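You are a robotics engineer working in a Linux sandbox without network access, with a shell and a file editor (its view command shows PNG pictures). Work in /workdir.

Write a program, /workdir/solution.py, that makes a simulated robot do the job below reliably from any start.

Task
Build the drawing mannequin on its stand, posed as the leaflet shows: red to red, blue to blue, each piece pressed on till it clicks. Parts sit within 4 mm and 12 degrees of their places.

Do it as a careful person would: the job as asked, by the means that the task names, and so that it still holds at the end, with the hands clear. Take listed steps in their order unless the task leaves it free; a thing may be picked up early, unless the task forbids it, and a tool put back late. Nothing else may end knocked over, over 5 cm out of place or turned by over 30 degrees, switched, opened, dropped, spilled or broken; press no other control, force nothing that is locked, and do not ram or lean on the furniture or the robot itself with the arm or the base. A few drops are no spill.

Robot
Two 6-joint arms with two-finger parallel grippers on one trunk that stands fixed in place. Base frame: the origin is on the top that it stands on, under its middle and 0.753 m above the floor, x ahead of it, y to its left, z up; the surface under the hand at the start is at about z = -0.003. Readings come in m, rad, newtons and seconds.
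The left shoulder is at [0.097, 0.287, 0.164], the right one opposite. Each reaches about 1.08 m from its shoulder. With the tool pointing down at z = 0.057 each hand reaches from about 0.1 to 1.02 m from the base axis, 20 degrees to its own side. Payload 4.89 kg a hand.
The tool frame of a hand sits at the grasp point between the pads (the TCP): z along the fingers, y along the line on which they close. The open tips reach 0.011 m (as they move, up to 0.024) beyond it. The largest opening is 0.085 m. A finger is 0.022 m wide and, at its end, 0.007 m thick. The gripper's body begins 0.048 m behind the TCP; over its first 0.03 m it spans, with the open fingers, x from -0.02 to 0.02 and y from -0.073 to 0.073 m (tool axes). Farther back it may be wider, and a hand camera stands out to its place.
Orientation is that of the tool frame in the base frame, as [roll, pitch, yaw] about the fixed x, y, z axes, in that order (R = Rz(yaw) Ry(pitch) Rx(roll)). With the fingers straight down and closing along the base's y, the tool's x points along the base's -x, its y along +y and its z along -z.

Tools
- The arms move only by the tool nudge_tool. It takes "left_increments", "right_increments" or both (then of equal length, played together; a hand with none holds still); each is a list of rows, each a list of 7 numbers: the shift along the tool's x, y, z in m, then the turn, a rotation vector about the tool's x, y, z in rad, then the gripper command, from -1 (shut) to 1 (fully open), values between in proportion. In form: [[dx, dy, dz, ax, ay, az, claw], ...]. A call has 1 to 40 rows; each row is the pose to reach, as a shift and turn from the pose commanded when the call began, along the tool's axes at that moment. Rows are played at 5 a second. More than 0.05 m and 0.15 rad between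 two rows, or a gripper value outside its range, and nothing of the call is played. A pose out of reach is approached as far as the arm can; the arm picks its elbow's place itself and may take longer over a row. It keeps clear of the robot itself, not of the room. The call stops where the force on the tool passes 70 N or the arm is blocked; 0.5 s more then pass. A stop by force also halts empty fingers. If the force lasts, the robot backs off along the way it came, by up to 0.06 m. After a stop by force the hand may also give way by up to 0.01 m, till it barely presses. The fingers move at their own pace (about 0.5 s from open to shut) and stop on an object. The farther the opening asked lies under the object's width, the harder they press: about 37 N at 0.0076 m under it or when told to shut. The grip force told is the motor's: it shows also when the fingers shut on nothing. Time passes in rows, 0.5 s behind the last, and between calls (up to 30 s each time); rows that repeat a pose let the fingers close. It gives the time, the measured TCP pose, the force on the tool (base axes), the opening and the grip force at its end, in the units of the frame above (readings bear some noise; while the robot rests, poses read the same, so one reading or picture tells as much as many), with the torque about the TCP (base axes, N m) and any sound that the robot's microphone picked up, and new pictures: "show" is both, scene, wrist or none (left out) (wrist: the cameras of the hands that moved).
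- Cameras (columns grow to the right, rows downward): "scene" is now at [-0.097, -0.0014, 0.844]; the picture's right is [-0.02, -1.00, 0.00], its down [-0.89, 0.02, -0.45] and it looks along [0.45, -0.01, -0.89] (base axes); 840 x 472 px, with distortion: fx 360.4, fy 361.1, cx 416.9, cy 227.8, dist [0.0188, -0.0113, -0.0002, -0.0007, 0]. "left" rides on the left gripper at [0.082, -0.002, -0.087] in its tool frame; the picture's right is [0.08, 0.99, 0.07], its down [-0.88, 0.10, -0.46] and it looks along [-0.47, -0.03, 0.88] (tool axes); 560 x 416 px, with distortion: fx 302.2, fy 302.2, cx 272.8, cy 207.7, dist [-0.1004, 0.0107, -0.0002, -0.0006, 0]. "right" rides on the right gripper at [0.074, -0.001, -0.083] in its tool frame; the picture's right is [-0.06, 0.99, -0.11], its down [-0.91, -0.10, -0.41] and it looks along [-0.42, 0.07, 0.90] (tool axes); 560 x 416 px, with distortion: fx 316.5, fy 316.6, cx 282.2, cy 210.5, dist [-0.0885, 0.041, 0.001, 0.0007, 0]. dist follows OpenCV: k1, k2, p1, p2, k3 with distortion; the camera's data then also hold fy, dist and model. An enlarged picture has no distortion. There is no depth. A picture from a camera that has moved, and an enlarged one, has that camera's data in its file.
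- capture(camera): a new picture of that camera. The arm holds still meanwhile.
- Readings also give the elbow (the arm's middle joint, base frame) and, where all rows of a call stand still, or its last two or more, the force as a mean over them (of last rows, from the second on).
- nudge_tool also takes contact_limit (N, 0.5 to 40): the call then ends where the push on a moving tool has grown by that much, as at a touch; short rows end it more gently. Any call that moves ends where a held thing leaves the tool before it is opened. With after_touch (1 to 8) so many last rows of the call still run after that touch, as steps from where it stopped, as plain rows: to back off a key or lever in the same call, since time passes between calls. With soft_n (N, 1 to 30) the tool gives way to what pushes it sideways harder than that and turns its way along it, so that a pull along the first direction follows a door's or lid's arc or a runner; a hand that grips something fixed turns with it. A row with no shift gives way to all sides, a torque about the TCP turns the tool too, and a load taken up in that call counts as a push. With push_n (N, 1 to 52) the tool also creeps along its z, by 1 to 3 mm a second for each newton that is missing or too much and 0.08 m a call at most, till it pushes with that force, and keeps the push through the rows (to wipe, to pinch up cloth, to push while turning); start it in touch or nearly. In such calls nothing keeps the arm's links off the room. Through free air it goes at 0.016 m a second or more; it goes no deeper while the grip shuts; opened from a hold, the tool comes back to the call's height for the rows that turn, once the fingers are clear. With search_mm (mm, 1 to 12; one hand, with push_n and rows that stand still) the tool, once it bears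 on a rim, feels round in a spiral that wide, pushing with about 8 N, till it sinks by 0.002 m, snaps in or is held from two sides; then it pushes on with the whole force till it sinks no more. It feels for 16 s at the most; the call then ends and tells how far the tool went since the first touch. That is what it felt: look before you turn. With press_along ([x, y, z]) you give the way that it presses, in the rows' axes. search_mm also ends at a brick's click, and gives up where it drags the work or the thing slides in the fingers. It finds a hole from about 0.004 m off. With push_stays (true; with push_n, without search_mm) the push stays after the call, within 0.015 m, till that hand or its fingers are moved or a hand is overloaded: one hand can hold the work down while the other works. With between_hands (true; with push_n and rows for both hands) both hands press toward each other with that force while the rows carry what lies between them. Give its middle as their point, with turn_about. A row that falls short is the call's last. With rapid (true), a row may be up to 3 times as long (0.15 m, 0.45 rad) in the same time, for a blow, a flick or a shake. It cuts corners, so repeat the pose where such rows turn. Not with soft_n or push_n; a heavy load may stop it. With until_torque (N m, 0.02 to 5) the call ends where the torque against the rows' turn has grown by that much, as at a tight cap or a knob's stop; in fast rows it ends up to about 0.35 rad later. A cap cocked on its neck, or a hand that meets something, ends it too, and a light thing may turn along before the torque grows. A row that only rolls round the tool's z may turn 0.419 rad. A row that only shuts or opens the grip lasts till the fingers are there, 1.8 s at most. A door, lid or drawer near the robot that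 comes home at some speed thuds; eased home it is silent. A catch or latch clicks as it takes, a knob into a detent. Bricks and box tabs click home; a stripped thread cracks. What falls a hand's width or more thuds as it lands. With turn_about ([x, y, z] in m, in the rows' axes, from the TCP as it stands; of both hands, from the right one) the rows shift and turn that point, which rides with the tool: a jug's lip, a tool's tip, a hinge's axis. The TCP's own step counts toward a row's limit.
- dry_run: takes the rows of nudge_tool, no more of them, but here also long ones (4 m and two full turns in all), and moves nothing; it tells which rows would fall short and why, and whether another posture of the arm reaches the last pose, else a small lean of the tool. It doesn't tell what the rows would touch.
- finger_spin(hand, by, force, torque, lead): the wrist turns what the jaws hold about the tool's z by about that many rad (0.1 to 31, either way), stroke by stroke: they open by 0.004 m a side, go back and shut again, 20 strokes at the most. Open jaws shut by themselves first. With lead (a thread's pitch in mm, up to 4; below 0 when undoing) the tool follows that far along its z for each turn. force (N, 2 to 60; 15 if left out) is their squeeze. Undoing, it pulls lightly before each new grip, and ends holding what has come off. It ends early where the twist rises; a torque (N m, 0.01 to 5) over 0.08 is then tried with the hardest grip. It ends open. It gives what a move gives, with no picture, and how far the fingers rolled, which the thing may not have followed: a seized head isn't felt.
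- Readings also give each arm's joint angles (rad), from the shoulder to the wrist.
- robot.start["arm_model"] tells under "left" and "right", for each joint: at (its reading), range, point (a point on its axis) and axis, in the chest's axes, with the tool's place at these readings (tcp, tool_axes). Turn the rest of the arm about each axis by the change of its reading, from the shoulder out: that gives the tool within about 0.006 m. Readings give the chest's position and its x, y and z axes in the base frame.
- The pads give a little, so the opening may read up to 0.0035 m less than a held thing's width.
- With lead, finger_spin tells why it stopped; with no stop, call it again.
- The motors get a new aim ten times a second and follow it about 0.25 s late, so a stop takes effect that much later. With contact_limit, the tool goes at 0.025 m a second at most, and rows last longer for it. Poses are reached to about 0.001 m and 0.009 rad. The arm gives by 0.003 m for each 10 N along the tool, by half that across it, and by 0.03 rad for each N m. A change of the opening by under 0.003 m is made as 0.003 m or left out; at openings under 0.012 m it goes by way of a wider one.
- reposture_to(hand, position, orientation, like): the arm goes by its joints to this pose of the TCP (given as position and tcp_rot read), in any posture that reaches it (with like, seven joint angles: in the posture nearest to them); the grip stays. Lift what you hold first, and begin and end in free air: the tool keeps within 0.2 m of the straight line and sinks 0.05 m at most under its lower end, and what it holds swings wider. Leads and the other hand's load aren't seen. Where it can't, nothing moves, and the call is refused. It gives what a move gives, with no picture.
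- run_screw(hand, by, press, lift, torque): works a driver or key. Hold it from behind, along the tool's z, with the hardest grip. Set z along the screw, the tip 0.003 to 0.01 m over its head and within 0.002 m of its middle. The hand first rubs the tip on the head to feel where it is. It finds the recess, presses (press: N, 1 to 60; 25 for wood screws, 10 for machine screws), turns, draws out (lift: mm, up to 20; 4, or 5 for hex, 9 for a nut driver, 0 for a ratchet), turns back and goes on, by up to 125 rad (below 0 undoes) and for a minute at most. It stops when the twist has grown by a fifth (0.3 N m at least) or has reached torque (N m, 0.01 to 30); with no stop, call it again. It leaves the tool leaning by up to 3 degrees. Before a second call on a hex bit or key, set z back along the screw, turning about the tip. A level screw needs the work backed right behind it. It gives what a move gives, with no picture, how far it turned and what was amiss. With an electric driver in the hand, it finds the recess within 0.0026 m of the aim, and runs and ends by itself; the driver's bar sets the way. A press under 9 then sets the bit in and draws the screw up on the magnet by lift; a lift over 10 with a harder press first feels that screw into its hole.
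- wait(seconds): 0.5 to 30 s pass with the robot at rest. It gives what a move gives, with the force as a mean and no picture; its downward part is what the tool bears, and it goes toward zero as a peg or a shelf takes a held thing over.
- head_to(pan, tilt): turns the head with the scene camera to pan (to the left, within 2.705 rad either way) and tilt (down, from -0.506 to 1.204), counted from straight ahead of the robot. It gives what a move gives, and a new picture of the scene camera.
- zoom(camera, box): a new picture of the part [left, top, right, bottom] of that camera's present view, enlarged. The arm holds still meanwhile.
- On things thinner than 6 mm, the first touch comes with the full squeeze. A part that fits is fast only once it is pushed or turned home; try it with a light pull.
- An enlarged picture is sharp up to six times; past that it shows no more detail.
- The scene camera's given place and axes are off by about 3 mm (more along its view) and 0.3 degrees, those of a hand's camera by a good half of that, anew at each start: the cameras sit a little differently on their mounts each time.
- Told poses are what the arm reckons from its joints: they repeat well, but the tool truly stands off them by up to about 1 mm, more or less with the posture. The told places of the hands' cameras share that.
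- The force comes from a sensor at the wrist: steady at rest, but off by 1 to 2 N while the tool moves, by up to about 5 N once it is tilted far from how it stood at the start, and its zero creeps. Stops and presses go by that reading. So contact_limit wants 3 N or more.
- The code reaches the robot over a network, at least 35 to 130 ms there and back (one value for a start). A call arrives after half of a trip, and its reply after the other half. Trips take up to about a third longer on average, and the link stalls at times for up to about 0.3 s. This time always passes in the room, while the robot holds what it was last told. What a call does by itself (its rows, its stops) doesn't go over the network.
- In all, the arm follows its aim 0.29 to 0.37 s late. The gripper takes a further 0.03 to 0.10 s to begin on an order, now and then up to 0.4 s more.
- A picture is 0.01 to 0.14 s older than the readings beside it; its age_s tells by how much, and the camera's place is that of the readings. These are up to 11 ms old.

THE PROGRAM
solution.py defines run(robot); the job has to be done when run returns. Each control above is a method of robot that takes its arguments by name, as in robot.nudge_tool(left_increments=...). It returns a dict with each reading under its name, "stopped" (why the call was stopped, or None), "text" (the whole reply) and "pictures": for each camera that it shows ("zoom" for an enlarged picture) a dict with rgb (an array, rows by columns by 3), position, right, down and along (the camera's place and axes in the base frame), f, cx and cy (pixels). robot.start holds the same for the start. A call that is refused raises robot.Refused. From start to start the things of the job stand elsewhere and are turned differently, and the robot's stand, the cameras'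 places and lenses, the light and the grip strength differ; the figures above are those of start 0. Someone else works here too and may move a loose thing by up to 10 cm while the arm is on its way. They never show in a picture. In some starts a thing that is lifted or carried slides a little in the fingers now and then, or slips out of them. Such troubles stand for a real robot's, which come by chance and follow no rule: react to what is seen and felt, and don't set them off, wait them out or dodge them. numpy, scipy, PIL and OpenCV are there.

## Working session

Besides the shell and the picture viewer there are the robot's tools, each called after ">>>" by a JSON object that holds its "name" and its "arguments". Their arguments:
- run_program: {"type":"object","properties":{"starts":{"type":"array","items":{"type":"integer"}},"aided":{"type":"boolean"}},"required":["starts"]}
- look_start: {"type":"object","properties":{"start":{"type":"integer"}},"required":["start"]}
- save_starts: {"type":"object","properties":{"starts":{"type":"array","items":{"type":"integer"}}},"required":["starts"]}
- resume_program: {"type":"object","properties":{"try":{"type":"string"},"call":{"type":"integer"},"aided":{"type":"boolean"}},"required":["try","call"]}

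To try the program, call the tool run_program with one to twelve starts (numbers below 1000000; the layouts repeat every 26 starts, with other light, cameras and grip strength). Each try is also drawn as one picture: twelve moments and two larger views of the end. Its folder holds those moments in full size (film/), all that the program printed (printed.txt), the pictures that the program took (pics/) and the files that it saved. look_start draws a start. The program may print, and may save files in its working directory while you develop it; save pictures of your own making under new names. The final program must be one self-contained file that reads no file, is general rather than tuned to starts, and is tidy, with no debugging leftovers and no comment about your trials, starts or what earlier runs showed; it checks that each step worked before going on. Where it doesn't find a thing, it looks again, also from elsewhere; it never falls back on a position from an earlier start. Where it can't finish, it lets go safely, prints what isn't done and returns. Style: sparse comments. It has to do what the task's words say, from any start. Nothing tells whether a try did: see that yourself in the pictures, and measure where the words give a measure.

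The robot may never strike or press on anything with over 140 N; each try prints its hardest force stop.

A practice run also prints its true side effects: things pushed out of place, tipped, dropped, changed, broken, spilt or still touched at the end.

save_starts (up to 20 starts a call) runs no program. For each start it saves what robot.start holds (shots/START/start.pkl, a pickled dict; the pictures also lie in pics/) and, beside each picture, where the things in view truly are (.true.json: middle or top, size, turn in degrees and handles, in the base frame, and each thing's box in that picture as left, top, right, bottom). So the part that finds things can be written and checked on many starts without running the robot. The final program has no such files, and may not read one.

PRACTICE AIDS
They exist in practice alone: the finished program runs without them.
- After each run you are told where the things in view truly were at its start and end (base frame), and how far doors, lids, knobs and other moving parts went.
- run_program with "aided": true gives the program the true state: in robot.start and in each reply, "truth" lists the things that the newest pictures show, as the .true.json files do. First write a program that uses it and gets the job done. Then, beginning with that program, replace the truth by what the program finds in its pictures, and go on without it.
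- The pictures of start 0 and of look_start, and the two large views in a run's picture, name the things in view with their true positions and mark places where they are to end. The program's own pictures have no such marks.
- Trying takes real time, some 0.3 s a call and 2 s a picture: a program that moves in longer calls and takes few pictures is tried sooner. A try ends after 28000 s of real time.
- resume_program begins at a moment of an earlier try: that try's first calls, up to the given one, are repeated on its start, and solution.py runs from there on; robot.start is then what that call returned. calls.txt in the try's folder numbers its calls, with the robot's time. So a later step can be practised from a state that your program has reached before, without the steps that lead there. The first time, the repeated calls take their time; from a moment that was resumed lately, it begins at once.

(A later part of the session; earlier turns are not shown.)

```bash
cd /workdir && cat src/70_job.py
```

```text
# ---------------------------------------------------------------- the job

HOVER = 0.013
GRIPPED_PUSH, HARDEST_PUSH = 13.0, 50.0
FIGURE_STIFFNESS = 9.0  # N m a radian


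class Job:
    def __init__(self, robot):
        self.room = Room()
        self.rig = Rig(robot, self.room)
        self.scout, self.planner = Scout(self.rig, self.room), Planner(self.rig, self.room)
        self.holder = self.hold = None
        self.tries = collections.Counter()

    # ---- holding

    def note_hold(self, part, hand, hold):
        """Notes which hand holds the part, if any, and the part's pose in that tool's frame."""
        if hand != self.holder:
            self.tries.clear()
        self.holder, self.hold = hand, hold
        self.rig.load = {name: np.zeros((0, 4)) for name in HANDS}
        if hand:
            part.pose, part.sure, part.perched = None, 0.0, False
            self.rig.load[hand] = np.c_[apply(hold, part.shape.balls[:, :3]), part.shape.balls[:, 3]]

    def held_pose(self):
        return self.rig.pose(self.holder) @ self.hold

    def held_guess(self, part, swing=0.0, slide=(0, 0, 0)):
        tool = self.rig.pose(self.holder)
        pads = apply(tool, (tip_reach(self.rig.opening(self.holder)) - 5 * MM) * Z)
        pose = turned(tool @ shifted(self.hold, slide), turn(swing * tool[:3, 1]), pads)
        guess = Guess(part.shape, pose, 3 * MM, 0.3, 0.3)
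        closing = np.outer(tool[:3, 1], tool[:3, 1])
        guess.belief += block_diag(closing / (1 * MM) ** 2, (np.eye(3) - closing) / 0.04 ** 2)
        return guess

    def check_hold(self, part, both=False):
        """Sees how the part sits in the fingers. Gives its pose as the last camera sees it, if it is made out."""
        rig, hand, best = self.rig, self.holder, (0, None, None)
        if rig.opening(hand) < 4 * MM:
            raise Trouble(f'the {part.name} is not in the hand')
        centre = apply(self.held_pose(), part.shape.centre)
        views = [rig.zoom(name, centre, part.shape.radius + 0.012) for name in (hand, OTHER[hand])[:1 + both]]
        changes = lattice(np.arange(-6, 7) / 4, (0, -6 * MM, 6 * MM), [0], (0, -6 * MM, 6 * MM))
        for k, (swing, *slide) in enumerate(changes[np.argsort(norm(changes * [1, 120, 0, 120]))]):
            guess = self.held_guess(part, swing, slide)
            shifts = fit([guess], views, 2.5 * MM, np.array([0.01, 0.7])[:len(views)] * MM)
            count = sum(len(edges.points) for edges in guess.edges)
            if count > 45 and guess.support > max(best[0] + 0.05, 0.65 if k else 0.5):
                best = guess.support, guess.pose, shifts[-1]
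            if best[0] > 0.75 - 0.01 * k or (k == 0 and count <= 45 and not both) or k > 40:
                break
        if best[0]:
            self.note_hold(part, hand, inverse(rig.pose(hand)) @ best[1])
            return shifted(best[1], best[2])
        if both:
            raise Trouble(f'the {part.name} cannot be made out in the fingers')

    def move(self, hand, goal, speed=0.1):
        stopped = self.rig.reach(hand, goal, speed)
        if stopped:
            raise Trouble(f'the {hand} arm {stopped}')

    def close_in(self, hand, tool):
        """Brings the open fingers round a part, and back if they meet something on the way."""
        rig, start = self.rig, self.rig.pose(hand)
        if rig.reach(hand, tool, 0.025, contact_limit=6):
            if apart(rig.pose(hand), tool)[0] > 2.5 * MM:
                rig.reach(hand, start)
                raise Trouble(f'the {hand} fingers met something')
            touch = rig.pose(hand)
            rig.reach(hand, backed(touch, 5 * MM))
            rig.reach(hand, backed(touch, 1.2 * MM))

    def grasp(self, part, hand, pose, tool, width):
        """Shuts a hand on a part that has this pose, with the tool's pose given in the part's frame."""
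        rig = self.rig
        self.close_in(hand, pose @ tool)
        hold = inverse(rig.pose(hand)) @ pose
        for opening in (width - 4 * MM, 0):
            rig.grip(hand, opening)
            if abs(rig.opening(hand) - width) > 3 * MM:
                self.let_go(hand, width)
                raise Trouble(f'the {hand} fingers missed the {part.name}')
        self.note_hold(part, hand, shifted(hold, -(hold @ tool)[1, 3] * Y))

    def withdraw(self, hand, way=None):
        tool = self.rig.pose(hand)
        self.move(hand, self.rig.first_free(hand, tool, -tool[:3, 2] if way is None else way, 0.04, True), 0.08)

    def let_go(self, hand, width=0.0):
        self.rig.grip(hand, max(self.rig.opening(hand), width) + RELEASE)
        self.withdraw(hand)

    # ---- picking up and putting down

    def pick(self, part):
        if part.sure < 0.7:
            self.scout.search([part])
        if part.sure == 0:
            raise Trouble(f'the {part.name} is not to be found')
        plan = next(self.planner.plans(part, part.pose), None)
        self.take(part, self.scout.measure(part, plan.hand if plan else nearer_hand(part.centre)))
        self.withdraw(self.holder, Z)

    def take(self, part, views):
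        """Grips a part that has just been measured in these views."""
        rig = self.rig
        for plan in itertools.islice(self.planner.plans(part, part.pose), 10):
            rig.grip(plan.hand, plan.opening)
            with contextlib.suppress(NoWay):
                rig.travel(plan.hand, rig.first_free(plan.hand, plan.tool, -plan.tool[:3, 2], 0.04), [plan.tool])
                break
        else:
            raise Trouble(f'the {part.name} cannot be gripped where it is')
        skew = inverse(part.pose) @ plan.pose
        rear = apply(inverse(plan.tool) @ part.pose, part.shape.points)[:, 2].min()
        self.move(plan.hand, backed(plan.tool, tip_reach(plan.opening) - rear + 0.01))
        self.scout.refine(part, views + [rig.zoom(plan.hand, part.centre, part.shape.radius + 0.01)])
        part.grasped.append(plan.number)
        self.grasp(part, plan.hand, part.pose @ skew, inverse(plan.pose) @ plan.tool, plan.width)

    def put_down(self, part):
        """Lays the part on a free spot of the board."""
        rig, hand = self.rig, self.holder
        for pose in self.planner.layings(part, hand, self.hold, *self.scout.free_spots(part.shape.radius)):
            tool = pose @ inverse(self.hold)
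            with contextlib.suppress(NoWay):
                rig.travel(hand, rig.first_free(hand, tool, Z, 0.04), [tool])
                break
        else:
            raise NoWay(f'there is no spot for the {part.name}')
        rig.reach(hand, shifted(tool, -3 * MM * Z), 0.012, contact_limit=4)
        part.pose, part.sure = self.held_pose(), 0.75
        part.laying_cost += 2
        self.note_hold(part, None, None)
        self.let_go(hand)

    # ---- from hand to hand

    def hand_over(self, part, tool, width):
        """Passes the part to the other hand, which takes it with the given grasp."""
        rig, giver, taker = self.rig, self.holder, OTHER[self.holder]
        relative = self.hold @ tool
        rig.grip(taker, width + 0.008)
        for meeting in itertools.islice(self.planner.meetings(giver, relative, width), 0, 24, 4):
            with contextlib.suppress(NoWay):
                rig.travel(giver, meeting)
                goal = meeting @ relative
                rig.travel(taker, rig.first_free(taker, goal, -goal[:3, 2], 0.04, True), alone=True)
                break
        else:
            raise NoWay('the hands cannot meet')
        rear = apply(inverse(tool), part.shape.points)[:, 2].min()
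        for near in (False, True):
            pose = self.check_hold(part, both=True)
            if differ(pose @ tool, goal):
                return self.withdraw(taker)
            if not near:
                self.move(taker, backed(pose @ tool, tip_reach(width) - rear + 0.01))
        self.grasp(part, taker, pose, tool, width)
        self.let_go(giver)

    # ---- setting on

    def sight(self, part, views):
        """Measures the held part and the pegs under it in views, the first from the holding hand.
        Gives the part's place as they show it."""
        room, hand = self.room, self.holder
        slack = np.r_[0.01 * MM, np.full(len(views) - 1, 0.7 * MM)]
        self.scout.follow_figure(views, slack, [(part.shape.lumps, self.held_pose())])
        bases = [base for base, _ in part.bases]
        held, below = self.held_guess(part), [Guess(base.shape, base.pose, 0.7 * MM, 0.01, 0.03) for base in bases]
        fit([held, *below], views, 1.2 * MM, slack, room.bodies(bases[0].centre, 0.1, bases))
        if min(guess.support for guess in (held, *below)) < 0.45:
            raise Trouble(f'the {part.name} and its peg are not seen as expected')
        self.note_hold(part, hand, inverse(self.rig.pose(hand)) @ held.pose)
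        pegs = [apply(guess.pose, guess.shape.pegs[peg]) for guess, (_, peg) in zip(below, part.bases)]
        return frame(np.mean(pegs, 0), room.place(part)[:3, :3])

    def push(self, hand, free, limit, lowest):
        """Presses straight down by steps till a click is heard, the force has grown from its free reading by
        the limit or the TCP is that low, and lets up again."""
        rig = self.rig
        start = rig.pose(hand)
        bias = rig.aim[hand] @ inverse(start)
        give = start[:3, :3] @ np.diag([0.17, 0.17, 0.33]) @ start[:3, :3].T * MM
        for _ in range(20):
            force = rig.force(hand) - free
            aslant = norm(force[:2]) > 8 + 0.2 * force[2]
            if rig.clicks > 0 or force[2] > limit or aslant or rig.pose(hand)[2, 3] < lowest:
                break
            rig.line(hand, shifted(rig.aim[hand], give @ (force * [0.4, 0.4, 0] - 6.5 * Z)), 0.01)
        rig.line(hand, bias @ rig.pose(hand), 0.02)

    def feel_for_peg(self, pose):
        """Lowers the held part at the pose, and if need be round it. Gives the free force reading once the
        socket has gone over the peg."""
        rig, hand = self.rig, self.holder
        # Far from the figure's axis a peg gives way, downward and outward.
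        outward = (pose - self.room.stand.pose)[:3, 3] * [1, 1, 0]
        sag = outward @ outward / FIGURE_STIFFNESS
        home = shifted(pose @ inverse(self.hold), sag * unit(outward))

        def height():
            return rig.pose(hand)[2, 3] - home[2, 3] + sag * (rig.force(hand) - free)[2]

        for aside in [0 * Z] + [0.9 * MM * heading(azimuth_of(outward) + 2 * by) for by in circle(5)]:
            self.move(hand, shifted(home, aside + 0.01 * Z), 0.03)
            free = rig.force(hand)
            rig.reach(hand, shifted(home, aside + 2.5 * sag * Z), 0.01, contact_limit=5)
            if height() > 3 * MM:
                self.push(hand, free, 3, home[2, 3] + 3 * MM)
            if rig.clicks > 0 or height() < 3.5 * MM:
                return free
            self.move(hand, shifted(rig.pose(hand), (2 * MM + 5 * sag) * Z), 0.03)

    def seat(self, part, pose):
        """Lines the held part up over its peg, sets it on, presses as hard as the grip allows and lets go."""
        rig, room, hand, observer = self.rig, self.room, self.holder, OTHER[self.holder]
        spin, tool = inverse(room.place(part)) @ pose, pose @ inverse(self.hold)
        poses = [shifted(tool, HOVER * Z), tool, shifted(tool, 0.06 * Z), backed(tool, 0.06)]
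        base = part.bases[0][0]

        def watch(earlier):
            things = [(part.shape, shifted(pose, HOVER * Z)), (base.shape, base.pose)]
            self.scout.watch(observer, things, pose[:3, 3] + HOVER * Z, joint_angles(hand, poses)[0], earlier)

        def view(name):
            return rig.zoom(name, (apply(self.held_pose(), part.shape.centre) + pose[:3, 3]) / 2, 0.055)

        rig.travel(hand, rig.first_free(hand, tool, Z, 0.035), poses)
        rig.grip(observer, FULL_OPENING)
        watch([])
        self.check_hold(part, both=True)
        place = self.sight(part, [view(hand), view(observer)]) @ spin
        if differ(place @ inverse(self.hold), tool):
            return
        for _ in range(2):
            self.move(hand, shifted(place @ inverse(self.hold), (HOVER + 6 * MM) * Z), 0.06)
            views = [view(hand), view(observer)]
            with contextlib.suppress(NoWay):
                watch(views[1:])
            place = self.sight(part, views + [view(observer)]) @ spin
            free = self.feel_for_peg(place)
            if free is not None:
                break
        else:
            self.withdraw(hand, Z)
            raise Trouble(f'the {part.name} does not go onto its peg')
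        if part.kind != 'forearm':
            self.push(hand, free, GRIPPED_PUSH, (place @ inverse(self.hold))[2, 3] - 1 * MM)
        self.note_hold(part, None, None)
        part.pose, part.perched = room.place(part), True
        self.let_go(hand)

    # ---- pressing home

    def approach(self, part, choose, opening):
        """Takes the hand that suits best to the outset of a move onto the tool pose that is chosen for it."""
        rig = self.rig
        options = [(*choose(part, hand), hand) for hand in HANDS]
        for cost, tool, hand in sorted(options, key=lambda item: item[0] + 4 * norm(rig.pose(item[2])[:3, 3] - part.centre)):
            if np.isfinite(cost):
                with contextlib.suppress(NoWay):
                    rig.grip(hand, min(opening, rig.asked[hand]))
                    rig.travel(hand, rig.first_free(hand, tool, -tool[:3, 2], 0.04), [tool])
                    rig.grip(hand, opening)
                    return hand, tool
        raise NoWay(f'no hand gets at the {part.name}')

    def press(self, part):
        """Presses a part down its peg with the shut finger tips."""
        hand, tool = self.approach(part, self.planner.pressing, 0.0)
        self.move(hand, shifted(tool, 8 * MM * Z))
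        free = self.rig.force(hand)
        self.rig.reach(hand, tool, 0.01, contact_limit=5)
        self.push(hand, free, HARDEST_PUSH, tool[2, 3] - 7 * MM)
        self.withdraw(hand)

    def squeeze(self, part):
        """Squeezes a forearm and its elbow together, which puts no load on the figure."""
        hand, tool = self.approach(part, self.planner.squeezing, FULL_OPENING)
        self.close_in(hand, tool)
        for opening in (0.075, 0.066, 0):
            if self.rig.clicks <= 0:
                self.rig.grip(hand, opening * self.room.scale)
        self.let_go(hand, FULL_OPENING)

    def fasten(self, part):
        """Takes a part that was left on its peg a step nearer to being fast."""
        rig, room = self.rig, self.room
        self.tries['fasten'] += 1
        views = self.scout.inspect(part)
        askew = views and room.twist(part) * norm(part.shape.points[:, :2]).max() > (1.6 + 0.5 * len(part.grasped)) * MM
        if rig.clicks > 0:
            room.fix(part)
        elif not views:
            part.pose, part.sure, part.perched = None, 0.0, False
            raise Trouble(f'the {part.name} is not on its peg')
        elif askew or self.tries['fasten'] > 2:
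            pose = part.pose
            self.take(part, views)
            hand, start = self.holder, rig.pose(self.holder)
            if rig.reach(hand, shifted(start, 8 * MM * Z), 0.004, contact_limit=4.5) and rig.opening(hand) > 4 * MM:
                self.move(hand, start, 0.01)
                self.note_hold(part, None, None)
                part.pose, part.perched, rig.clicks = pose, True, int(not askew)
                return self.let_go(hand)
            self.withdraw(hand, Z)
        elif part.kind == 'forearm':
            self.squeeze(part)
        else:
            self.press(part)

    # ---- the whole

    def bring(self, part):
        """Takes the held part a step nearer to its place, by the cheapest means that has not failed too often."""
        hand, planner, tries = self.holder, self.planner, self.tries
        self.check_hold(part)
        cost, pose = planner.seating_as_held(part, hand, self.hold)
        options = [(cost - 0.7, self.seat, [pose]), (part.laying_cost + 1.5, self.put_down, [])]
        takers = planner.takers(part, OTHER[hand])
        if takers:
            costs = planner.handovers(part, inverse(self.hold), self.rig.opening(hand), takers)
            costs += tries[self.hand_over] * self.rig.random.random(len(costs))
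            widths = planner.grasps(part).widths[takers[1]]
            options += [(costs[k], self.hand_over, [takers[0][k], widths[k]]) for k in np.argsort(costs)[:8]]
        for cost, means, details in sorted(options, key=lambda option: option[0] + 1.2 * max(tries[option[1]] - 1, 0)):
            if np.isfinite(cost):
                tries[means] += 1
                with contextlib.suppress(NoWay):
                    return means(part, *details)
                tries[means] -= 1
        raise Trouble(f'the {part.name} can be taken nowhere')

    def recover(self, part):
        """Takes stock after a step has failed, and frees the hands."""
        rig, room = self.rig, self.room
        rig.settle()
        if self.holder:
            near = norm((self.held_pose() - room.place(part))[:3, 3]) < 0.02
            if rig.opening(self.holder) < 4 * MM or (near and rig.clicks > 0):
                hand = self.holder
                self.note_hold(part, None, None)
                if near:
                    part.pose, part.perched = room.place(part), True
                    self.let_go(hand)
        for hand in sorted(HANDS, key=lambda name: name == self.holder):
            if rig.clearance(hand, rig.joints(hand))[0] < 0:
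                self.withdraw(hand, Z if hand == self.holder else None)

    def give_up(self, part):
        """Lays a held part down, on the board if that can be done, else straight below the hand."""
        with contextlib.suppress(Trouble):
            self.put_down(part)
        if self.holder:
            hand, drop = self.holder, self.held_pose()[2, 3] - self.room.table
            self.rig.reach(hand, shifted(self.rig.pose(hand), -drop * Z), 0.025, contact_limit=4)
            self.note_hold(part, None, None)
            self.let_go(hand)

    def fit_on(self, part):
        self.rig.clicks = unseen = 0
        for _ in range(30):
            try:
                if not self.room.stand.sure:
                    self.scout.find_figure()
                (self.bring if self.holder else self.fasten if part.perched else self.pick)(part)
            except Trouble as trouble:
                print(f'Trying again: {trouble}.')
                with contextlib.suppress(Trouble):
                    self.recover(part)
            if part.built:
                return
            unseen = 0 if self.room.stand.sure else unseen + 1
            if unseen > 3:
                break
        if self.holder:
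            self.give_up(part)
        raise Trouble('the figure is no longer seen as it was built, so pieces may have come off' if unseen
                      else f'the {part.name} could not be fitted')

    def build(self):
        self.scout.set_up()
        try:
            for part in self.room.parts:
                if not part.built:
                    self.fit_on(part)
            return self.scout.faults()
        finally:
            self.scout.clear_view(self.room.stand.centre)


def run(robot):
    job = Job(robot)
    try:
        faults = job.build()
    except Trouble as trouble:
        faults = [str(trouble), 'still to be pressed on: ' + ', '.join(part.name for part in job.room.parts if not part.built)]
    print(f'Not done: {"; ".join(faults)}.' if faults else 'The mannequin is built; every piece clicked and sits in its place.')
```

```bash
cd /workdir && cat src/00_geometry.py src/30_body.py src/35_room.py
```

```text
"""Builds the drawing mannequin on its stand."""
import collections
import contextlib
import copy
import functools
import heapq
import itertools
import re

import cv2
import numpy as np
from scipy.linalg import block_diag
from scipy.optimize import least_squares
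from scipy.spatial import ConvexHull
from scipy.spatial.transform import Rotation

MM = 0.001
X, Y, Z = np.eye(3)
HANDS = ('left', 'right')
OTHER = {'left': 'right', 'right': 'left'}


class Trouble(Exception):
    """A step did not work; the caller may try it another way."""


class NoWay(Trouble):
    """A move was not begun."""


# ---------------------------------------------------------------- geometry

def norm(v):
    return np.linalg.norm(v, axis=-1)


def unit(v):
    v = np.asarray(v, float)
    return v / np.maximum(norm(v), 1e-12)[..., None]


def turn(vector):
    return Rotation.from_rotvec(vector).as_matrix()


def turn_of(matrix):
    return Rotation.from_matrix(matrix).as_rotvec()


def turn_onto(a, b):
    axis = np.cross(a, b)
    if norm(axis) < 1e-9:
        axis = np.cross(a, X if abs(a[0]) < 0.9 else Y) * 1e-9
    return turn(unit(axis) * np.arctan2(norm(axis), np.dot(a, b)))


def frame(position=(0, 0, 0), axes=None):
    pose = np.eye(4)
    pose[:3, 3] = position
    if axes is not None:
        pose[:3, :3] = axes
    return pose


def inverse(pose):
    return frame(-pose[:3, :3].T @ pose[:3, 3], pose[:3, :3].T)


def apply(pose, points):
    return np.asarray(points) @ pose[:3, :3].T + pose[:3, 3]


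def shifted(pose, shift):
    return frame(pose[:3, 3] + shift, pose[:3, :3])


def turned(pose, axes, about):
    return frame(about + axes @ (pose[:3, 3] - about), axes @ pose[:3, :3])


def between(a, b, share):
    way = turn_of(b[:3, :3] @ a[:3, :3].T)
    return frame(a[:3, 3] + share * (b[:3, 3] - a[:3, 3]), turn(way * share) @ a[:3, :3])


def apart(a, b):
    return norm(a[:3, 3] - b[:3, 3]), norm(turn_of(a[:3, :3].T @ b[:3, :3]))


def differ(a, b):
    distance, swing = apart(a, b)
    return distance > 4 * MM or swing > 0.1


def heading(azimuth, elevation=0.0):
    return np.array([np.cos(azimuth) * np.cos(elevation), np.sin(azimuth) * np.cos(elevation),
                     np.sin(elevation)])


def azimuth_of(v):
    return np.arctan2(v[1], v[0])


def lattice(*values):
    return np.stack(np.meshgrid(*values, indexing='ij'), -1).reshape(-1, len(values)).astype(float)


def corners(low, high):
    return lattice(*zip(low, high))


def spun(pose, by):
    return pose @ frame(axes=turn(by * Z))


def upright(pose):
    return spun(frame(pose[:3, 3]), azimuth_of(pose[:3, 0]))


def backed(tool, distance):
    return tool @ frame(-distance * Z)


def circle(count):
    return np.linspace(0, 2 * np.pi, count, endpoint=False)


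def ramp(value, low, high):
    return np.clip((value - low) / (high - low), 0, 1)


# ---------------------------------------------------------------- the robot's body

SHOULDER = np.array([0.06, -0.42, 0.164])
UPPER_ARM, LOWER_ARM, WRIST_SIDE, WRIST_AHEAD, HAND_LENGTH = 0.425, 0.392, 0.134, 0.1, 0.242
MIRROR = {'right': np.array([1.0, 1, 1]), 'left': np.array([1.0, -1, 1])}
JOINT_LOW = np.array([-1.6, -1.5, 0.25, -1.0, 0.35, -2.88])
JOINT_HIGH = np.array([2.2, 1.8, 2.72, 4.6, 2.79, 2.88])
FULL_OPENING = 0.085
PAD_HALF_WIDTH = 0.011


def nearer_hand(point):
    return HANDS[int(point[1] < 0)]


def skeleton(q):
    """Joint places and axes of a right arm for rows of joint angles."""
    q = np.atleast_2d(q).T[..., None]
    out = np.cos(q[0]) * X + np.sin(q[0]) * Y
    side = np.cos(q[0]) * Y - np.sin(q[0]) * X
    elbow = SHOULDER + UPPER_ARM * (np.sin(q[1]) * out + np.cos(q[1]) * Z)
    wrist = elbow + LOWER_ARM * (np.sin(q[1] + q[2]) * out + np.cos(q[1] + q[2]) * Z)
    pitch = q[1] + q[2] - q[3]
    ahead = np.cos(pitch) * out - np.sin(pitch) * Z
    up = np.sin(pitch) * out + np.cos(pitch) * Z
    across = np.sin(q[4]) * side + np.cos(q[4]) * up
    z = np.cos(q[4]) * side - np.sin(q[4]) * up
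    x = np.sin(q[5]) * across - np.cos(q[5]) * ahead
    y = np.cos(q[5]) * across + np.sin(q[5]) * ahead
    tcp = wrist + WRIST_SIDE * side + WRIST_AHEAD * ahead + HAND_LENGTH * z
    return side, elbow, wrist, ahead, tcp, np.stack([x, y, z], -1)


def tool_poses(hand, q):
    tcp, axes = skeleton(q)[4:]
    poses = np.tile(np.eye(4), (len(tcp), 1, 1))
    poses[:, :3, :3] = axes * np.outer(MIRROR[hand], MIRROR[hand])
    poses[:, :3, 3] = tcp * MIRROR[hand]
    return poses


def joint_angles(hand, poses):
    """Joint angles for tool poses, and by how much they stay inside the joints' ranges."""
    poses = np.reshape(poses, (-1, 4, 4))
    axes = poses[:, :3, :3] * np.outer(MIRROR[hand], MIRROR[hand])
    x, y, z = axes.transpose(2, 0, 1)
    centre = poses[:, :3, 3] * MIRROR[hand] - HAND_LENGTH * z - SHOULDER
    sine = WRIST_SIDE / norm(centre[:, :2])
    q0 = np.arctan2(centre[:, 1], centre[:, 0]) - np.arcsin(np.minimum(sine, 1))
    out = np.c_[np.cos(q0), np.sin(q0), 0 * q0]
    side = np.cross(Z, out)
    q4 = np.arccos(np.clip((z * side).sum(1), -1, 1))
    pitch = np.arctan2(-(z * out).sum(1), -z[:, 2])
    ahead = np.cos(pitch)[:, None] * out - np.sin(pitch)[:, None] * Z
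    q5 = np.arctan2((y * ahead).sum(1), -(x * ahead).sum(1))
    wrist = centre - WRIST_AHEAD * ahead
    reach, rise = (wrist * out).sum(1), wrist[:, 2]
    cosine = (reach ** 2 + rise ** 2 - UPPER_ARM ** 2 - LOWER_ARM ** 2) / (2 * UPPER_ARM * LOWER_ARM)
    q2 = np.arccos(np.clip(cosine, -1, 1))
    q1 = np.arctan2(reach, rise) - np.arctan2(LOWER_ARM * np.sin(q2), UPPER_ARM + LOWER_ARM * np.cos(q2))
    q = np.c_[q0, q1, q2, q1 + q2 - pitch, q4, q5]
    room = np.minimum(q - JOINT_LOW, JOINT_HIGH - q).min(1)
    return q, np.minimum(room, 0.8 - sine)


def tip_reach(opening):
    """How far the finger tips stand beyond the TCP."""
    return np.sqrt(0.0575 ** 2 - (opening / 2 - 0.0055) ** 2) - 0.033


def hand_boxes(opening):
    """The gripper as boxes (low and high corner) in the tool frame; the pads come first."""
    half, tip = opening / 2 / MM, tip_reach(opening) / MM
    knuckle = min(half + 60, 76)
    finger = [((-11, half, tip - 38), (11, half + 7.5, tip)),
              ((-8, half + 7, tip - 38), (8, half + 13.5, tip - 6)),
              ((-14, half + 1, tip - 54), (14, half + 20, tip - 37)),
              ((-14, half + 1, tip - 62), (14, half + 37, tip - 44)),
              ((-20, half / 2, tip - 78), (20, min(half + 46, 76), tip - 60))]
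    boxes = []
    for (x0, y0, z0), (x1, y1, z1) in finger:
        boxes += [((x0, y0, z0), (x1, y1, z1)), ((x0, -y1, z0), (x1, -y0, z1))]
    boxes += [((-20, -knuckle, -98), (20, knuckle, -48)), ((-38, -42, -150), (38, 42, -94)),
              ((-58, -17, -123), (-33, 17, -81)), ((35, -8, -128), (75, 8, -100)),
              ((58, -20, -124), (108, 20, -74))]
    return np.array(boxes) * MM


@functools.lru_cache(None)
def hand_lumps(opening):
    return [Lump(corners(*box)) for box in hand_boxes(opening)[:-2]]


def hand_balls(opening):
    half, tip = opening / 2 / MM, tip_reach(opening) / MM
    balls = [(0, 0, z, 46) for z in (-272, -232, -192, -152, -115)]
    balls += [(0, 0, -72, 34), (-45, 0, -102, 28), (83, 0, -100, 28), (52, 0, -116, 16)]
    for sign in (-1, 1):
        balls += [(0, sign * (half + 4), tip - 9, 14), (0, sign * (half + 6), tip - 28, 16),
                  (0, sign * (half + 17), tip - 53, 24), (0, sign * min(half + 38, 56), -70, 29)]
    return np.array(balls) * MM


def arm_balls(hand, q, in_tool):
    """Centres and radii of balls that cover the arm's links and those given in the tool frame."""
    side, elbow, wrist, ahead, tcp, axes = skeleton(q)
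    shoulder = SHOULDER + 0 * side
    links = [(shoulder + 0.06 * side, shoulder + 0.163 * side, 4, 0.069),
             (shoulder + 0.138 * side, elbow + 0.138 * side, 10, 0.056),
             (elbow + 0.16 * side, elbow + 0.01 * side, 4, 0.07),
             (elbow + 0.007 * side, wrist + 0.007 * side, 10, 0.048),
             (wrist - 0.015 * side, wrist + 0.1 * side, 4, 0.048),
             (wrist + WRIST_SIDE * side - 0.03 * ahead, wrist + WRIST_SIDE * side + 0.06 * ahead, 3, 0.047)]
    centres = [np.linspace(a, b, count, axis=1) for a, b, count, _ in links]
    centres.append(tcp[:, None] + in_tool[:, :3] @ axes.transpose(0, 2, 1))
    radii = [np.full(count, radius) for _, _, count, radius in links] + [in_tool[:, 3]]
    return np.concatenate(centres, 1) * MIRROR[hand], np.concatenate(radii)


UPPER_BALLS, LOWER_BALLS, WRIST_BALLS, HAND_BALLS = slice(0, 14), slice(18, 29), slice(28, None), slice(38, None)
FIXED_BALLS = np.array([(0.06, y, z, 0.078) for y in (-0.42, 0.42) for z in (0.02, 0.07, 0.12, 0.18)]
                       + [(0, 0, 0.005, 0.058), (0, 0, 0.045, 0.056), (0, 0, 0.09, 0.045), (-0.05, 0, 0.1, 0.045)]
                       + [(x, y, 0.088, 0.024) for x in (0.035, 0.06) for y in (-0.012, 0.012)]
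                       + [(0, 0, z, 0.032) for z in np.arange(0.13, 0.5, 0.035)]
                       + [(-0.05, 0, z, 0.08) for z in (0.55, 0.65, 0.75, 0.85)])


def ball_gaps(centres, radii, others, other_radii):
    """The least gap for each row of balls to a set of balls, or to each row of other balls."""
    square = (centres ** 2).sum(-1)[..., None] + (others ** 2).sum(-1)[..., None, :]
    square -= 2 * centres @ np.swapaxes(others, -1, -2)
    return (np.sqrt(np.maximum(square, 0)) - radii[:, None] - other_radii).min((1, 2))


def box_gap(points, boxes):
    if not len(points):
        return np.inf
    over = np.maximum(boxes[:, None, 0] - points, points - boxes[:, None, 1])
    return (norm(np.maximum(over, 0)) + np.minimum(over.max(-1), 0)).min()


def box_corners(boxes):
    return boxes[:, corners((0, 0, 0), (1, 1, 1)).astype(int), [0, 1, 2]].reshape(-1, 3)


def hand_gaps(boxes, poses, other_boxes):
    """The gaps between a gripper and others at the given poses in its frame."""
    own, theirs = np.broadcast_to(np.eye(3), (len(poses), 3, 3)), poses[:, :3, :3].transpose(0, 2, 1)
    ways = np.concatenate([own, theirs, unit(np.cross(own[:, :, None], theirs[:, None]) + 1e-6).reshape(-1, 9, 3)], 1)
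    in_theirs = ways @ poses[:, :3, :3]
    centres = in_theirs @ other_boxes.mean(2).transpose(0, 2, 1) + ways @ poses[:, :3, 3:]
    halves = np.abs(in_theirs) @ np.ptp(other_boxes, axis=2).transpose(0, 2, 1) / 2
    gaps = np.abs((ways @ boxes.mean(1).T)[..., None] - centres[:, :, None]) - halves[:, :, None]
    return (gaps - (np.abs(ways) @ np.ptp(boxes, axis=1).T / 2)[..., None]).max(1).min((1, 2))


def in_the_way(eye, points, centres, radii):
    """Whether any of the balls stands between the eye and each of the points."""
    ways = np.atleast_2d(points) - eye
    along = np.clip((unit(ways)[:, None] * (centres - eye)).sum(-1), 0, norm(ways)[:, None])
    return (norm(eye + along[..., None] * unit(ways)[:, None] - centres) < radii).any(1)


# ---------------------------------------------------------------- the work place

TABLE_HALF = np.array([0.695, 0.402])


class Part:
    """A piece of the figure, with the (part, peg number) pairs that it goes onto."""

    def __init__(self, kind, colour=None, bases=(), spin=0.0):
        self.kind, self.colour, self.bases, self.spin = kind, colour, bases, spin
        self.name = f'{colour} {kind}' if colour else kind
        self.shape = self.pose = None
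        self.built, self.perched, self.sure = not bases, False, 0.0
        self.grasped, self.laying_cost = [], 5.5

    def pegs_below(self):
        return np.array([apply(base.pose, base.shape.pegs[peg]) for base, peg in self.bases])

    @property
    def centre(self):
        return apply(self.pose, self.shape.centre)


def figure():
    """The stand and the parts in the leaflet's order."""
    sides = ('red', 'blue')
    parts = [Part('stand')]
    parts += [Part('foot', side, [(parts[0], k)]) for k, side in enumerate(sides)]
    for kind in ('shin', 'thigh'):
        parts += [Part(kind, below.colour, [(below, 0)]) for below in parts[-2:]]
    parts.append(Part('hip', None, [(thigh, 0) for thigh in parts[-2:]]))
    for kind in ('waist', 'chest', 'neck', 'head'):
        parts.append(Part(kind, None, [(parts[-1], 0)]))
    parts += [Part('arm', side, [(parts[-3], 1 + k)], np.pi * (1 - k)) for k, side in enumerate(sides)]
    return parts + [Part('forearm', below.colour, [(below, 0)]) for below in parts[-2:]]


class Room:
    """The parts and whatever else the arms have to keep clear of."""

    def __init__(self):
        self.parts = figure()
        self.stand = self.parts[0]
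        self.table = 0.0
        self.walls = self.leaflet = self.board = self.board_half = None
        self.pins = np.zeros((0, 3))
        self.resize(0.98)

    def resize(self, scale):
        self.scale = scale
        for part in self.parts:
            part.shape = Shape(part.kind, part.colour, scale)

    def place(self, part):
        return spun(frame(part.pegs_below().mean(0)), azimuth_of(self.stand.pose[:3, 0]) + part.spin)

    def twist(self, part):
        return 0.0 if part.shape.round else apart(upright(part.pose), self.place(part))[1]

    def fix(self, part):
        """Notes that a part has clicked home, which leaves only its turn about a single peg open."""
        place = self.place(part)
        axes = (place if part.shape.round or len(part.bases) > 1 else upright(part.pose))[:3, :3]
        part.pose, part.sure, part.built, part.perched = frame(place[:3, 3], axes), 1.0, True, False

    def whole(self):
        """The stand's shape with all that is built on it."""
        back = inverse(self.stand.pose)
        return self.stand.shape.joined([(part.shape, back @ part.pose) for part in self.parts[1:] if part.built])

    def move_figure(self, pose):
        change = upright(pose) @ inverse(upright(self.stand.pose))
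        for part in self.parts:
            if part.built or part.perched:
                part.pose = change @ part.pose

    def near(self, point, distance, but=()):
        return [part for part in self.parts if part.pose is not None and part not in but
                and norm(part.centre - point) < distance + part.shape.radius]

    def bodies(self, point, distance, but=()):
        return [(part.shape.lumps, part.pose) for part in self.near(point, distance, but)]

    def off_board(self, points):
        return (np.abs(apply(inverse(self.board), points)[..., :2]) - self.board_half).max(-1)

    def on_table(self, points):
        return (np.abs(points @ self.walls[:, :3].T + self.walls[:, 3] - TABLE_HALF) < TABLE_HALF - 0.01).all(-1)

    def heights(self, points, margin=0.0):
        """How high points are over the board, grown by the margin, or over the table."""
        return points[..., 2] - np.where(self.off_board(points) < margin, self.board[2, 3], self.table)

    def obstacles(self, point, but=()):
        """Points on what stands near a place."""
        rim = apply(self.board, np.c_[[(1, 1), (1, -1), (-1, -1), (-1, 1)] * self.board_half, np.full(4, -MM)])
        pins = (self.pins[:, None] + lathe([(2, 2.3), (5, 2.3)], sides=6).reshape(-1, 3) * MM).reshape(-1, 3)
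        low = np.r_[pins, along_loop(rim, 4 * MM)[0]]
        skins = [apply(part.pose, part.shape.skin[::1 if norm(part.centre - point) < 0.07 else 4])
                 for part in self.near(point, 0.2, but)]
        return np.concatenate([low[norm(low - point) < 0.08], *skins])

    def side_gaps(self, centres, radii):
        gaps = np.minimum((centres @ self.walls[:, :3].T + self.walls[:, 3]).min(-1), self.leaflet.distance(centres))
        return np.minimum((gaps - radii).min(1), ball_gaps(centres, radii, FIXED_BALLS[:, :3], FIXED_BALLS[:, 3]))

    def part_gaps(self, centres, radii, parts):
        balls = np.concatenate([np.c_[apply(part.pose, part.shape.balls[:, :3]), part.shape.balls[:, 3]] for part in parts])
        return ball_gaps(centres, radii, balls[:, :3], balls[:, 3])

    def low_gaps(self, centres, radii):
        return np.minimum((centres[..., 2] - radii).min(1) - self.table - 0.015,
                          self.part_gaps(centres, radii, [part for part in self.parts if part.pose is not None]))

    def figure_gaps(self, tools, boxes):
        """The gaps between the figure and boxes that ride on the tool at these poses."""
        points = np.concatenate([apply(part.pose, part.shape.skin[::5]) for part in self.parts if part.built])
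        return np.array([box_gap(apply(inverse(tool), points), boxes) for tool in tools])
```

```bash
cd /workdir && cat src/40_rig.py
```

```text
# ---------------------------------------------------------------- moving and looking

class Rig:
    """The robot: its readings, its cameras and moves that keep clear of the room."""

    MARGIN = 0.015
    WEIGHTS = np.array([1.0, 1.0, 0.8, 0.6, 0.6, 0.4])

    def __init__(self, robot, room):
        self.robot, self.room, self.state = robot, room, robot.start
        self.clicks = 0
        self.random = np.random.default_rng(0)
        self.aim = {hand: self.pose(hand) for hand in HANDS}
        self.asked = {hand: min(self.opening(hand), FULL_OPENING) for hand in HANDS}
        self.load = {hand: np.zeros((0, 4)) for hand in HANDS}
        self.lenses = {name: View(picture) for name, picture in robot.start['pictures'].items()}
        for name in {'scene', *HANDS} - set(self.lenses):
            self.lenses[name] = View(robot.capture(camera=name)['pictures'][name])
        self.mount = {hand: inverse(self.pose(hand)) @ self.lenses[hand].told for hand in HANDS}
        self.correction = {name: np.eye(4) for name in self.lenses}
        self.stretch = {name: 1.0 for name in self.lenses}
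        self.cast = {name: lens.cast for name, lens in self.lenses.items()}

    def pose(self, hand):
        axes = Rotation.from_euler('xyz', self.state[hand + '_tcp_rot']).as_matrix()
        return frame(self.state[hand + '_position'], axes)

    def joints(self, hand):
        return np.delete(self.state[hand + '_joint angles'], 2)

    def opening(self, hand):
        return self.state[hand + '_opening']

    def force(self, hand):
        return np.array(self.state[hand + '_force'], float)

    # ---- calls

    def call(self, control, **arguments):
        """Uses one of the robot's controls, noting the readings and the joints that were heard."""
        try:
            reply = getattr(self.robot, control)(**arguments)
        except self.robot.Refused as refusal:
            raise Trouble(f'the robot refused: {refusal}') from None
        for sounds in re.findall('heard:.*', reply['text']):
            self.clicks += bool(re.search('snap|click', sounds)) - bool(re.search(r'\bpop', sounds))
        if 'left_position' in reply:
            self.state = reply
        return reply

    def settle(self):
        self.call('wait', seconds=1.0)

    def play(self, hand, poses, opening=None, **options):
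        """Plays tool poses as the rows of one call and tells why it stopped, if it did."""
        if opening is not None:
            self.asked[hand] = min(opening, FULL_OPENING)
        steps = inverse(self.aim[hand]) @ np.array(poses)
        claw = max(2 * self.asked[hand] / FULL_OPENING - 1, -1)
        rows = np.c_[steps[:, :3, 3], turn_of(steps[:, :3, :3]), np.full(len(steps), claw)]
        reply = self.call('nudge_tool', **{hand + '_increments': rows.tolist()}, **options)
        self.aim[hand] = self.pose(hand) if reply['stopped'] or 'out of reach' in reply['text'] else poses[-1]
        return reply['stopped']

    def line(self, hand, goal, speed=0.1, **options):
        """Moves the commanded pose straight to the goal."""
        distance, swing = apart(self.aim[hand], goal)
        count = min(int(max(5 * distance / speed, swing / 0.12)) + 1, 40)
        return self.play(hand, [between(self.aim[hand], goal, (k + 1) / count) for k in range(count)], **options)

    def reach(self, hand, goal, speed=0.1, **options):
        """Moves the measured pose straight to the goal."""
        return self.line(hand, self.aim[hand] @ inverse(self.pose(hand)) @ goal, speed, **options)

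    def grip(self, hand, opening):
        for _ in range(2):
            if not self.play(hand, [self.aim[hand]] * 2, opening):
                break

    # ---- clearance

    def balls(self, hand, q=None, opening=None):
        in_tool = np.r_[hand_balls(self.opening(hand)), self.load[hand]] if opening is None else hand_balls(opening)
        return arm_balls(hand, self.joints(hand) if q is None else q, in_tool)

    def clearance(self, hand, q, other=True, opening=None):
        """The least gap round the arm at rows of joint angles. With an opening given, the gripper is at
        work: its gaps to the table and the parts are left to the caller."""
        centres, radii = self.balls(hand, q, opening)
        outer = slice(UPPER_BALLS.stop - 4, None)
        low = outer if opening is None else slice(outer.start, HAND_BALLS.start + 2)
        gaps = [self.room.side_gaps(centres[:, outer], radii[outer]), self.room.low_gaps(centres[:, low], radii[low])]
        for a, b in ((UPPER_BALLS, WRIST_BALLS), (LOWER_BALLS, HAND_BALLS)):
            gaps.append(ball_gaps(centres[:, a], radii[a], centres[:, b], radii[b]))
        if other:
            gaps.append(ball_gaps(centres, radii, *self.balls(OTHER[hand])) - 0.005)
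        return np.min(gaps, 0)

    def steps(self, a, b):
        return np.linspace(a, b, int(norm((b - a) * self.WEIGHTS) / 0.025) + 2)

    def route(self, hand, goal, other=True, tries=250):
        """Joint angles of the corners of a free way to the goal, or None."""
        ends = np.array([self.joints(hand), goal])
        at_ends, leeway = self.clearance(hand, ends, other), joint_angles(hand, tool_poses(hand, ends))[1].min()
        if at_ends[1] < -0.004:
            return None

        def free_part(a, b):
            q = self.steps(a, b)
            wanted = (at_ends - 0.002 + 0.03 * norm((q[:, None] - ends) * self.WEIGHTS)).min(1)
            solved, room = joint_angles(hand, tool_poses(hand, q))
            blocked = self.clearance(hand, q, other) < np.minimum(wanted, self.MARGIN)
            blocked |= (room < min(leeway, 0) - 0.05) | (np.abs(solved - q)[:, 0] > 0.01)
            return (q[max(blocked.argmax() - 2, 0)], False) if blocked.any() else (b, True)

        def grow(tree, target):
            way = min(tree, key=lambda known: norm((known[-1] - target) * self.WEIGHTS))
            end, whole = free_part(way[-1], target)
            tree.append(way + [end])
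            return whole

        trees = [[[ends[0]]], [[ends[1]]]]
        if grow(trees[0], goal):
            return list(ends)
        for k in range(tries):
            target = ends[k % 2] + self.random.normal(0, 0.2 + 0.6 * k / tries, 6) / self.WEIGHTS
            grow(trees[k % 2], np.clip(target - [0, 0.1, 0.2, 0.3, 0, 0], JOINT_LOW, JOINT_HIGH))
            if grow(trees[1 - k % 2], trees[k % 2][-1][-1]):
                way = trees[0][-1] + trees[1][-1][-2::-1]
                break
        else:
            return None
        for _ in range(25):
            i, j = sorted(self.random.choice(len(way) - 1, 2, replace=False))
            a, b = (way[k] + self.random.random() * (way[k + 1] - way[k]) for k in (i, j))
            if free_part(a, b)[1]:
                way = way[:i + 1] + [a, b] + way[j + 1:]
        return way

    def dense(self, way):
        return np.concatenate([self.steps(a, b) for a, b in zip(way, way[1:])])

    def follow(self, hand, way):
        q = self.dense(way)
        poses = tool_poses(hand, q)
        moves = np.array([apart(a, b) for a, b in zip(poses, poses[1:])])
        effort = np.maximum((moves / [0.042, 0.125]).max(1), np.abs(np.diff(q, axis=0)).max(1) / 0.16)
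        effort = np.r_[0, np.cumsum(effort * (1 + ramp(self.clearance(hand, q[1:]), 0.035, 0.02)) + 1e-9)]
        count = int(effort[-1]) + 3
        pace = np.minimum(np.minimum(np.arange(count) + 1, count - np.arange(count)), 3)
        at = np.cumsum(pace) / pace.sum() * effort[-1]
        rows = list(tool_poses(hand, np.stack([np.interp(at, effort, column) for column in q.T], 1)))
        self.aim[hand] = self.pose(hand)
        while rows:
            count = next((k for k, row in enumerate(rows[:40]) if apart(self.aim[hand], row)[1] > 2.6), 40)
            stopped = self.play(hand, rows[:count])
            if stopped:
                raise Trouble(f'the {hand} arm {stopped}')
            rows = rows[count:]
        distance, swing = apart(self.pose(hand), poses[-1])
        if distance > 0.012 or swing > 0.06:
            self.aim[hand] = self.pose(hand)
            raise Trouble(f'the {hand} arm fell short')

    def rests(self, hand):
        """Free postures for an idle arm, the nearest first."""
        q = np.array([(swing, lean, bend, lean + bend - pitch, np.pi / 2, np.clip(self.joints(hand)[5], -2.3, 2.3))
                      for swing in np.arange(-1.5, 2.0, 0.25) for pitch in (0, -0.9)
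                      for lean, bend in ((0.15, 1.4), (-0.1, 1.65), (-0.3, 1.75), (-0.1, 1.2), (0, 0.7), (-0.2, 0.7))])
        q = q[self.clearance(hand, q, other=False) > self.MARGIN]
        return q[np.argsort(norm((q - self.joints(hand)) * self.WEIGHTS))]

    def rests_clear_of(self, hand, centres, radii, gap):
        rests = self.rests(hand)
        own, own_radii = self.balls(hand, rests)
        for row in centres:
            keep = ball_gaps(own, own_radii, row, radii) > gap
            rests, own = rests[keep], own[keep]
        return rests

    def make_way(self, hand, q):
        """Takes the other arm away from where this one will be at the given joint angles."""
        idle = OTHER[hand]
        centres, radii = self.balls(hand, q)
        for gap in (0.05, 0.03, 0.012):
            if ball_gaps(centres, radii, *self.balls(idle)).min() > min(gap, 0.03):
                return True
            for rest in self.rests_clear_of(idle, centres[::-1], radii, gap)[:3]:
                way = self.route(idle, rest, tries=100)
                if way:
                    self.follow(idle, way)
                    return True
        return False

    def travel(self, hand, goal, then=(), alone=False):
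        """Takes the tool to a pose by a free way. Unless it has to go alone, the other arm makes room,
        also for the poses that follow."""
        q, room = joint_angles(hand, [goal, *then])
        if room.min() < 0:
            raise NoWay('a pose is out of reach')
        if self.clearance(hand, q[0], other=alone)[0] < -0.004:
            raise NoWay('a pose is not free')
        near = ball_gaps(*self.balls(hand, q), *self.balls(OTHER[hand])).min() < 0.025
        way = self.route(hand, q[0]) if alone else None if near else self.route(hand, q[0], tries=40)
        if way is None and not alone:
            way = self.route(hand, q[0], other=False)
            if way and not self.make_way(hand, np.r_[self.dense(way)[::3], q]):
                self.make_way(hand, q)
            way = way and self.route(hand, q[0])
        if way is None:
            raise NoWay(f'no free way for the {hand} arm')
        self.follow(hand, way)

    def first_free(self, hand, tool, way, least, other=False):
        """The first pose along a straight way from the tool's at which the arm can set out freely."""
        poses = [shifted(tool, way * distance) for distance in least + 0.01 * np.arange(12)]
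        q, room = joint_angles(hand, poses)
        room = np.minimum(room, self.room.figure_gaps(poses, hand_boxes(self.opening(hand))[4:]) - 3 * MM)
        gaps = np.where(np.minimum.accumulate(room) > 0, self.clearance(hand, q, other), -1)
        return poses[np.minimum(gaps, self.MARGIN).argmax()]

    # ---- cameras

    def camera(self, name, tool=None):
        if name == 'scene':
            return self.lenses[name].told @ self.correction[name]
        return (self.pose(name) if tool is None else tool) @ self.mount[name] @ self.correction[name]

    def faces(self, hand, point):
        lens, camera = self.lenses[hand], self.camera(hand)
        return norm(point - camera[:3, 3]) < 0.35 and lens.shows(lens.project(point, camera), 30)

    def hand_body(self, hand, tool=None):
        return hand_lumps(round(self.opening(hand), 3)), self.pose(hand) if tool is None else tool

    def view_of(self, name, picture):
        view = View(picture, self.correction[name], self.stretch[name], self.cast[name])
        view.hands = [self.hand_body(hand) for hand in HANDS]
        for hand in HANDS:
            centres, radii = self.balls(hand)
            view.arms = np.r_[view.arms, np.c_[centres[0], radii][:HAND_BALLS.start + 9 * (hand != name)]]
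        return view

    def turn_head(self, pan, tilt):
        picture = self.call('head_to', pan=float(pan), tilt=float(tilt))['pictures']['scene']
        self.lenses['scene'] = View(picture)
        return self.view_of('scene', picture)

    def capture(self, name):
        return self.view_of(name, self.call('capture', camera=name)['pictures'][name])

    def zoom(self, name, point, radius):
        """An enlarged picture of a ball round the point."""
        lens, camera = self.lenses[name], self.camera(name)
        ring = point + radius * np.r_[camera[:3, :2].T, -camera[:3, :2].T]
        pixels = lens.project(ring, camera)
        size = lens.size * np.clip((np.ptp(pixels, axis=0) / lens.size).max(), 1 / 6, 0.95)
        corner = np.clip(pixels.mean(0) - size / 2, 0, lens.size - size)
        box = [int(v) for v in (*corner, *(corner + size))]
        return self.view_of(name, self.call('zoom', camera=name, box=box)['pictures']['zoom'])

    def looking(self, hand, point, distance, azimuth, elevation, roll=0.0):
        """The tool pose that has a point in the middle of the hand's picture, seen from that direction."""
        along = -heading(azimuth, elevation)
        right = heading(azimuth - np.pi / 2)
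        axes = np.c_[right, np.cross(along, right), along] @ turn(roll * Z) @ turn(-0.1 * X)
        return frame(point - distance * along, axes) @ inverse(self.mount[hand])

    def viewpoints(self, hand, point, distances, elevations, other_q=None):
        """Free tool poses from which the hand's camera sees a point, with their eyes and how far they are
        to go. The other arm counts only at the joint angles given for it."""
        tools = np.array([self.looking(hand, point, *values) for values in
                          lattice(distances, circle(24), np.radians(elevations), (0, -0.9, 0.9, np.pi))])
        q, room = joint_angles(hand, tools)
        tools, q = tools[room > 0.05], q[room > 0.05]
        gaps = self.clearance(hand, q, other=False)
        (own, own_radii), (other, radii) = self.balls(hand, q), self.balls(OTHER[hand], other_q)
        for row in () if other_q is None else other:
            gaps = np.minimum(gaps, ball_gaps(own, own_radii, row, radii) - 0.01)
        eyes = (tools @ self.mount[hand])[:, :3, 3]
        keep = (gaps > self.MARGIN) & ~self.room.leaflet.crossed(point, eyes, 0)
        keep &= ~in_the_way(point, eyes, FIXED_BALLS[:, :3], FIXED_BALLS[:, 3])
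        for centres, count in ((own, HAND_BALLS.start), (other[:1], 8 if other_q is None else HAND_BALLS.start)):
            keep &= ~in_the_way(point, eyes, centres[:, :count], radii[:count])
        return tools[keep], eyes[keep], norm((q[keep] - self.joints(hand)) * self.WEIGHTS)
```

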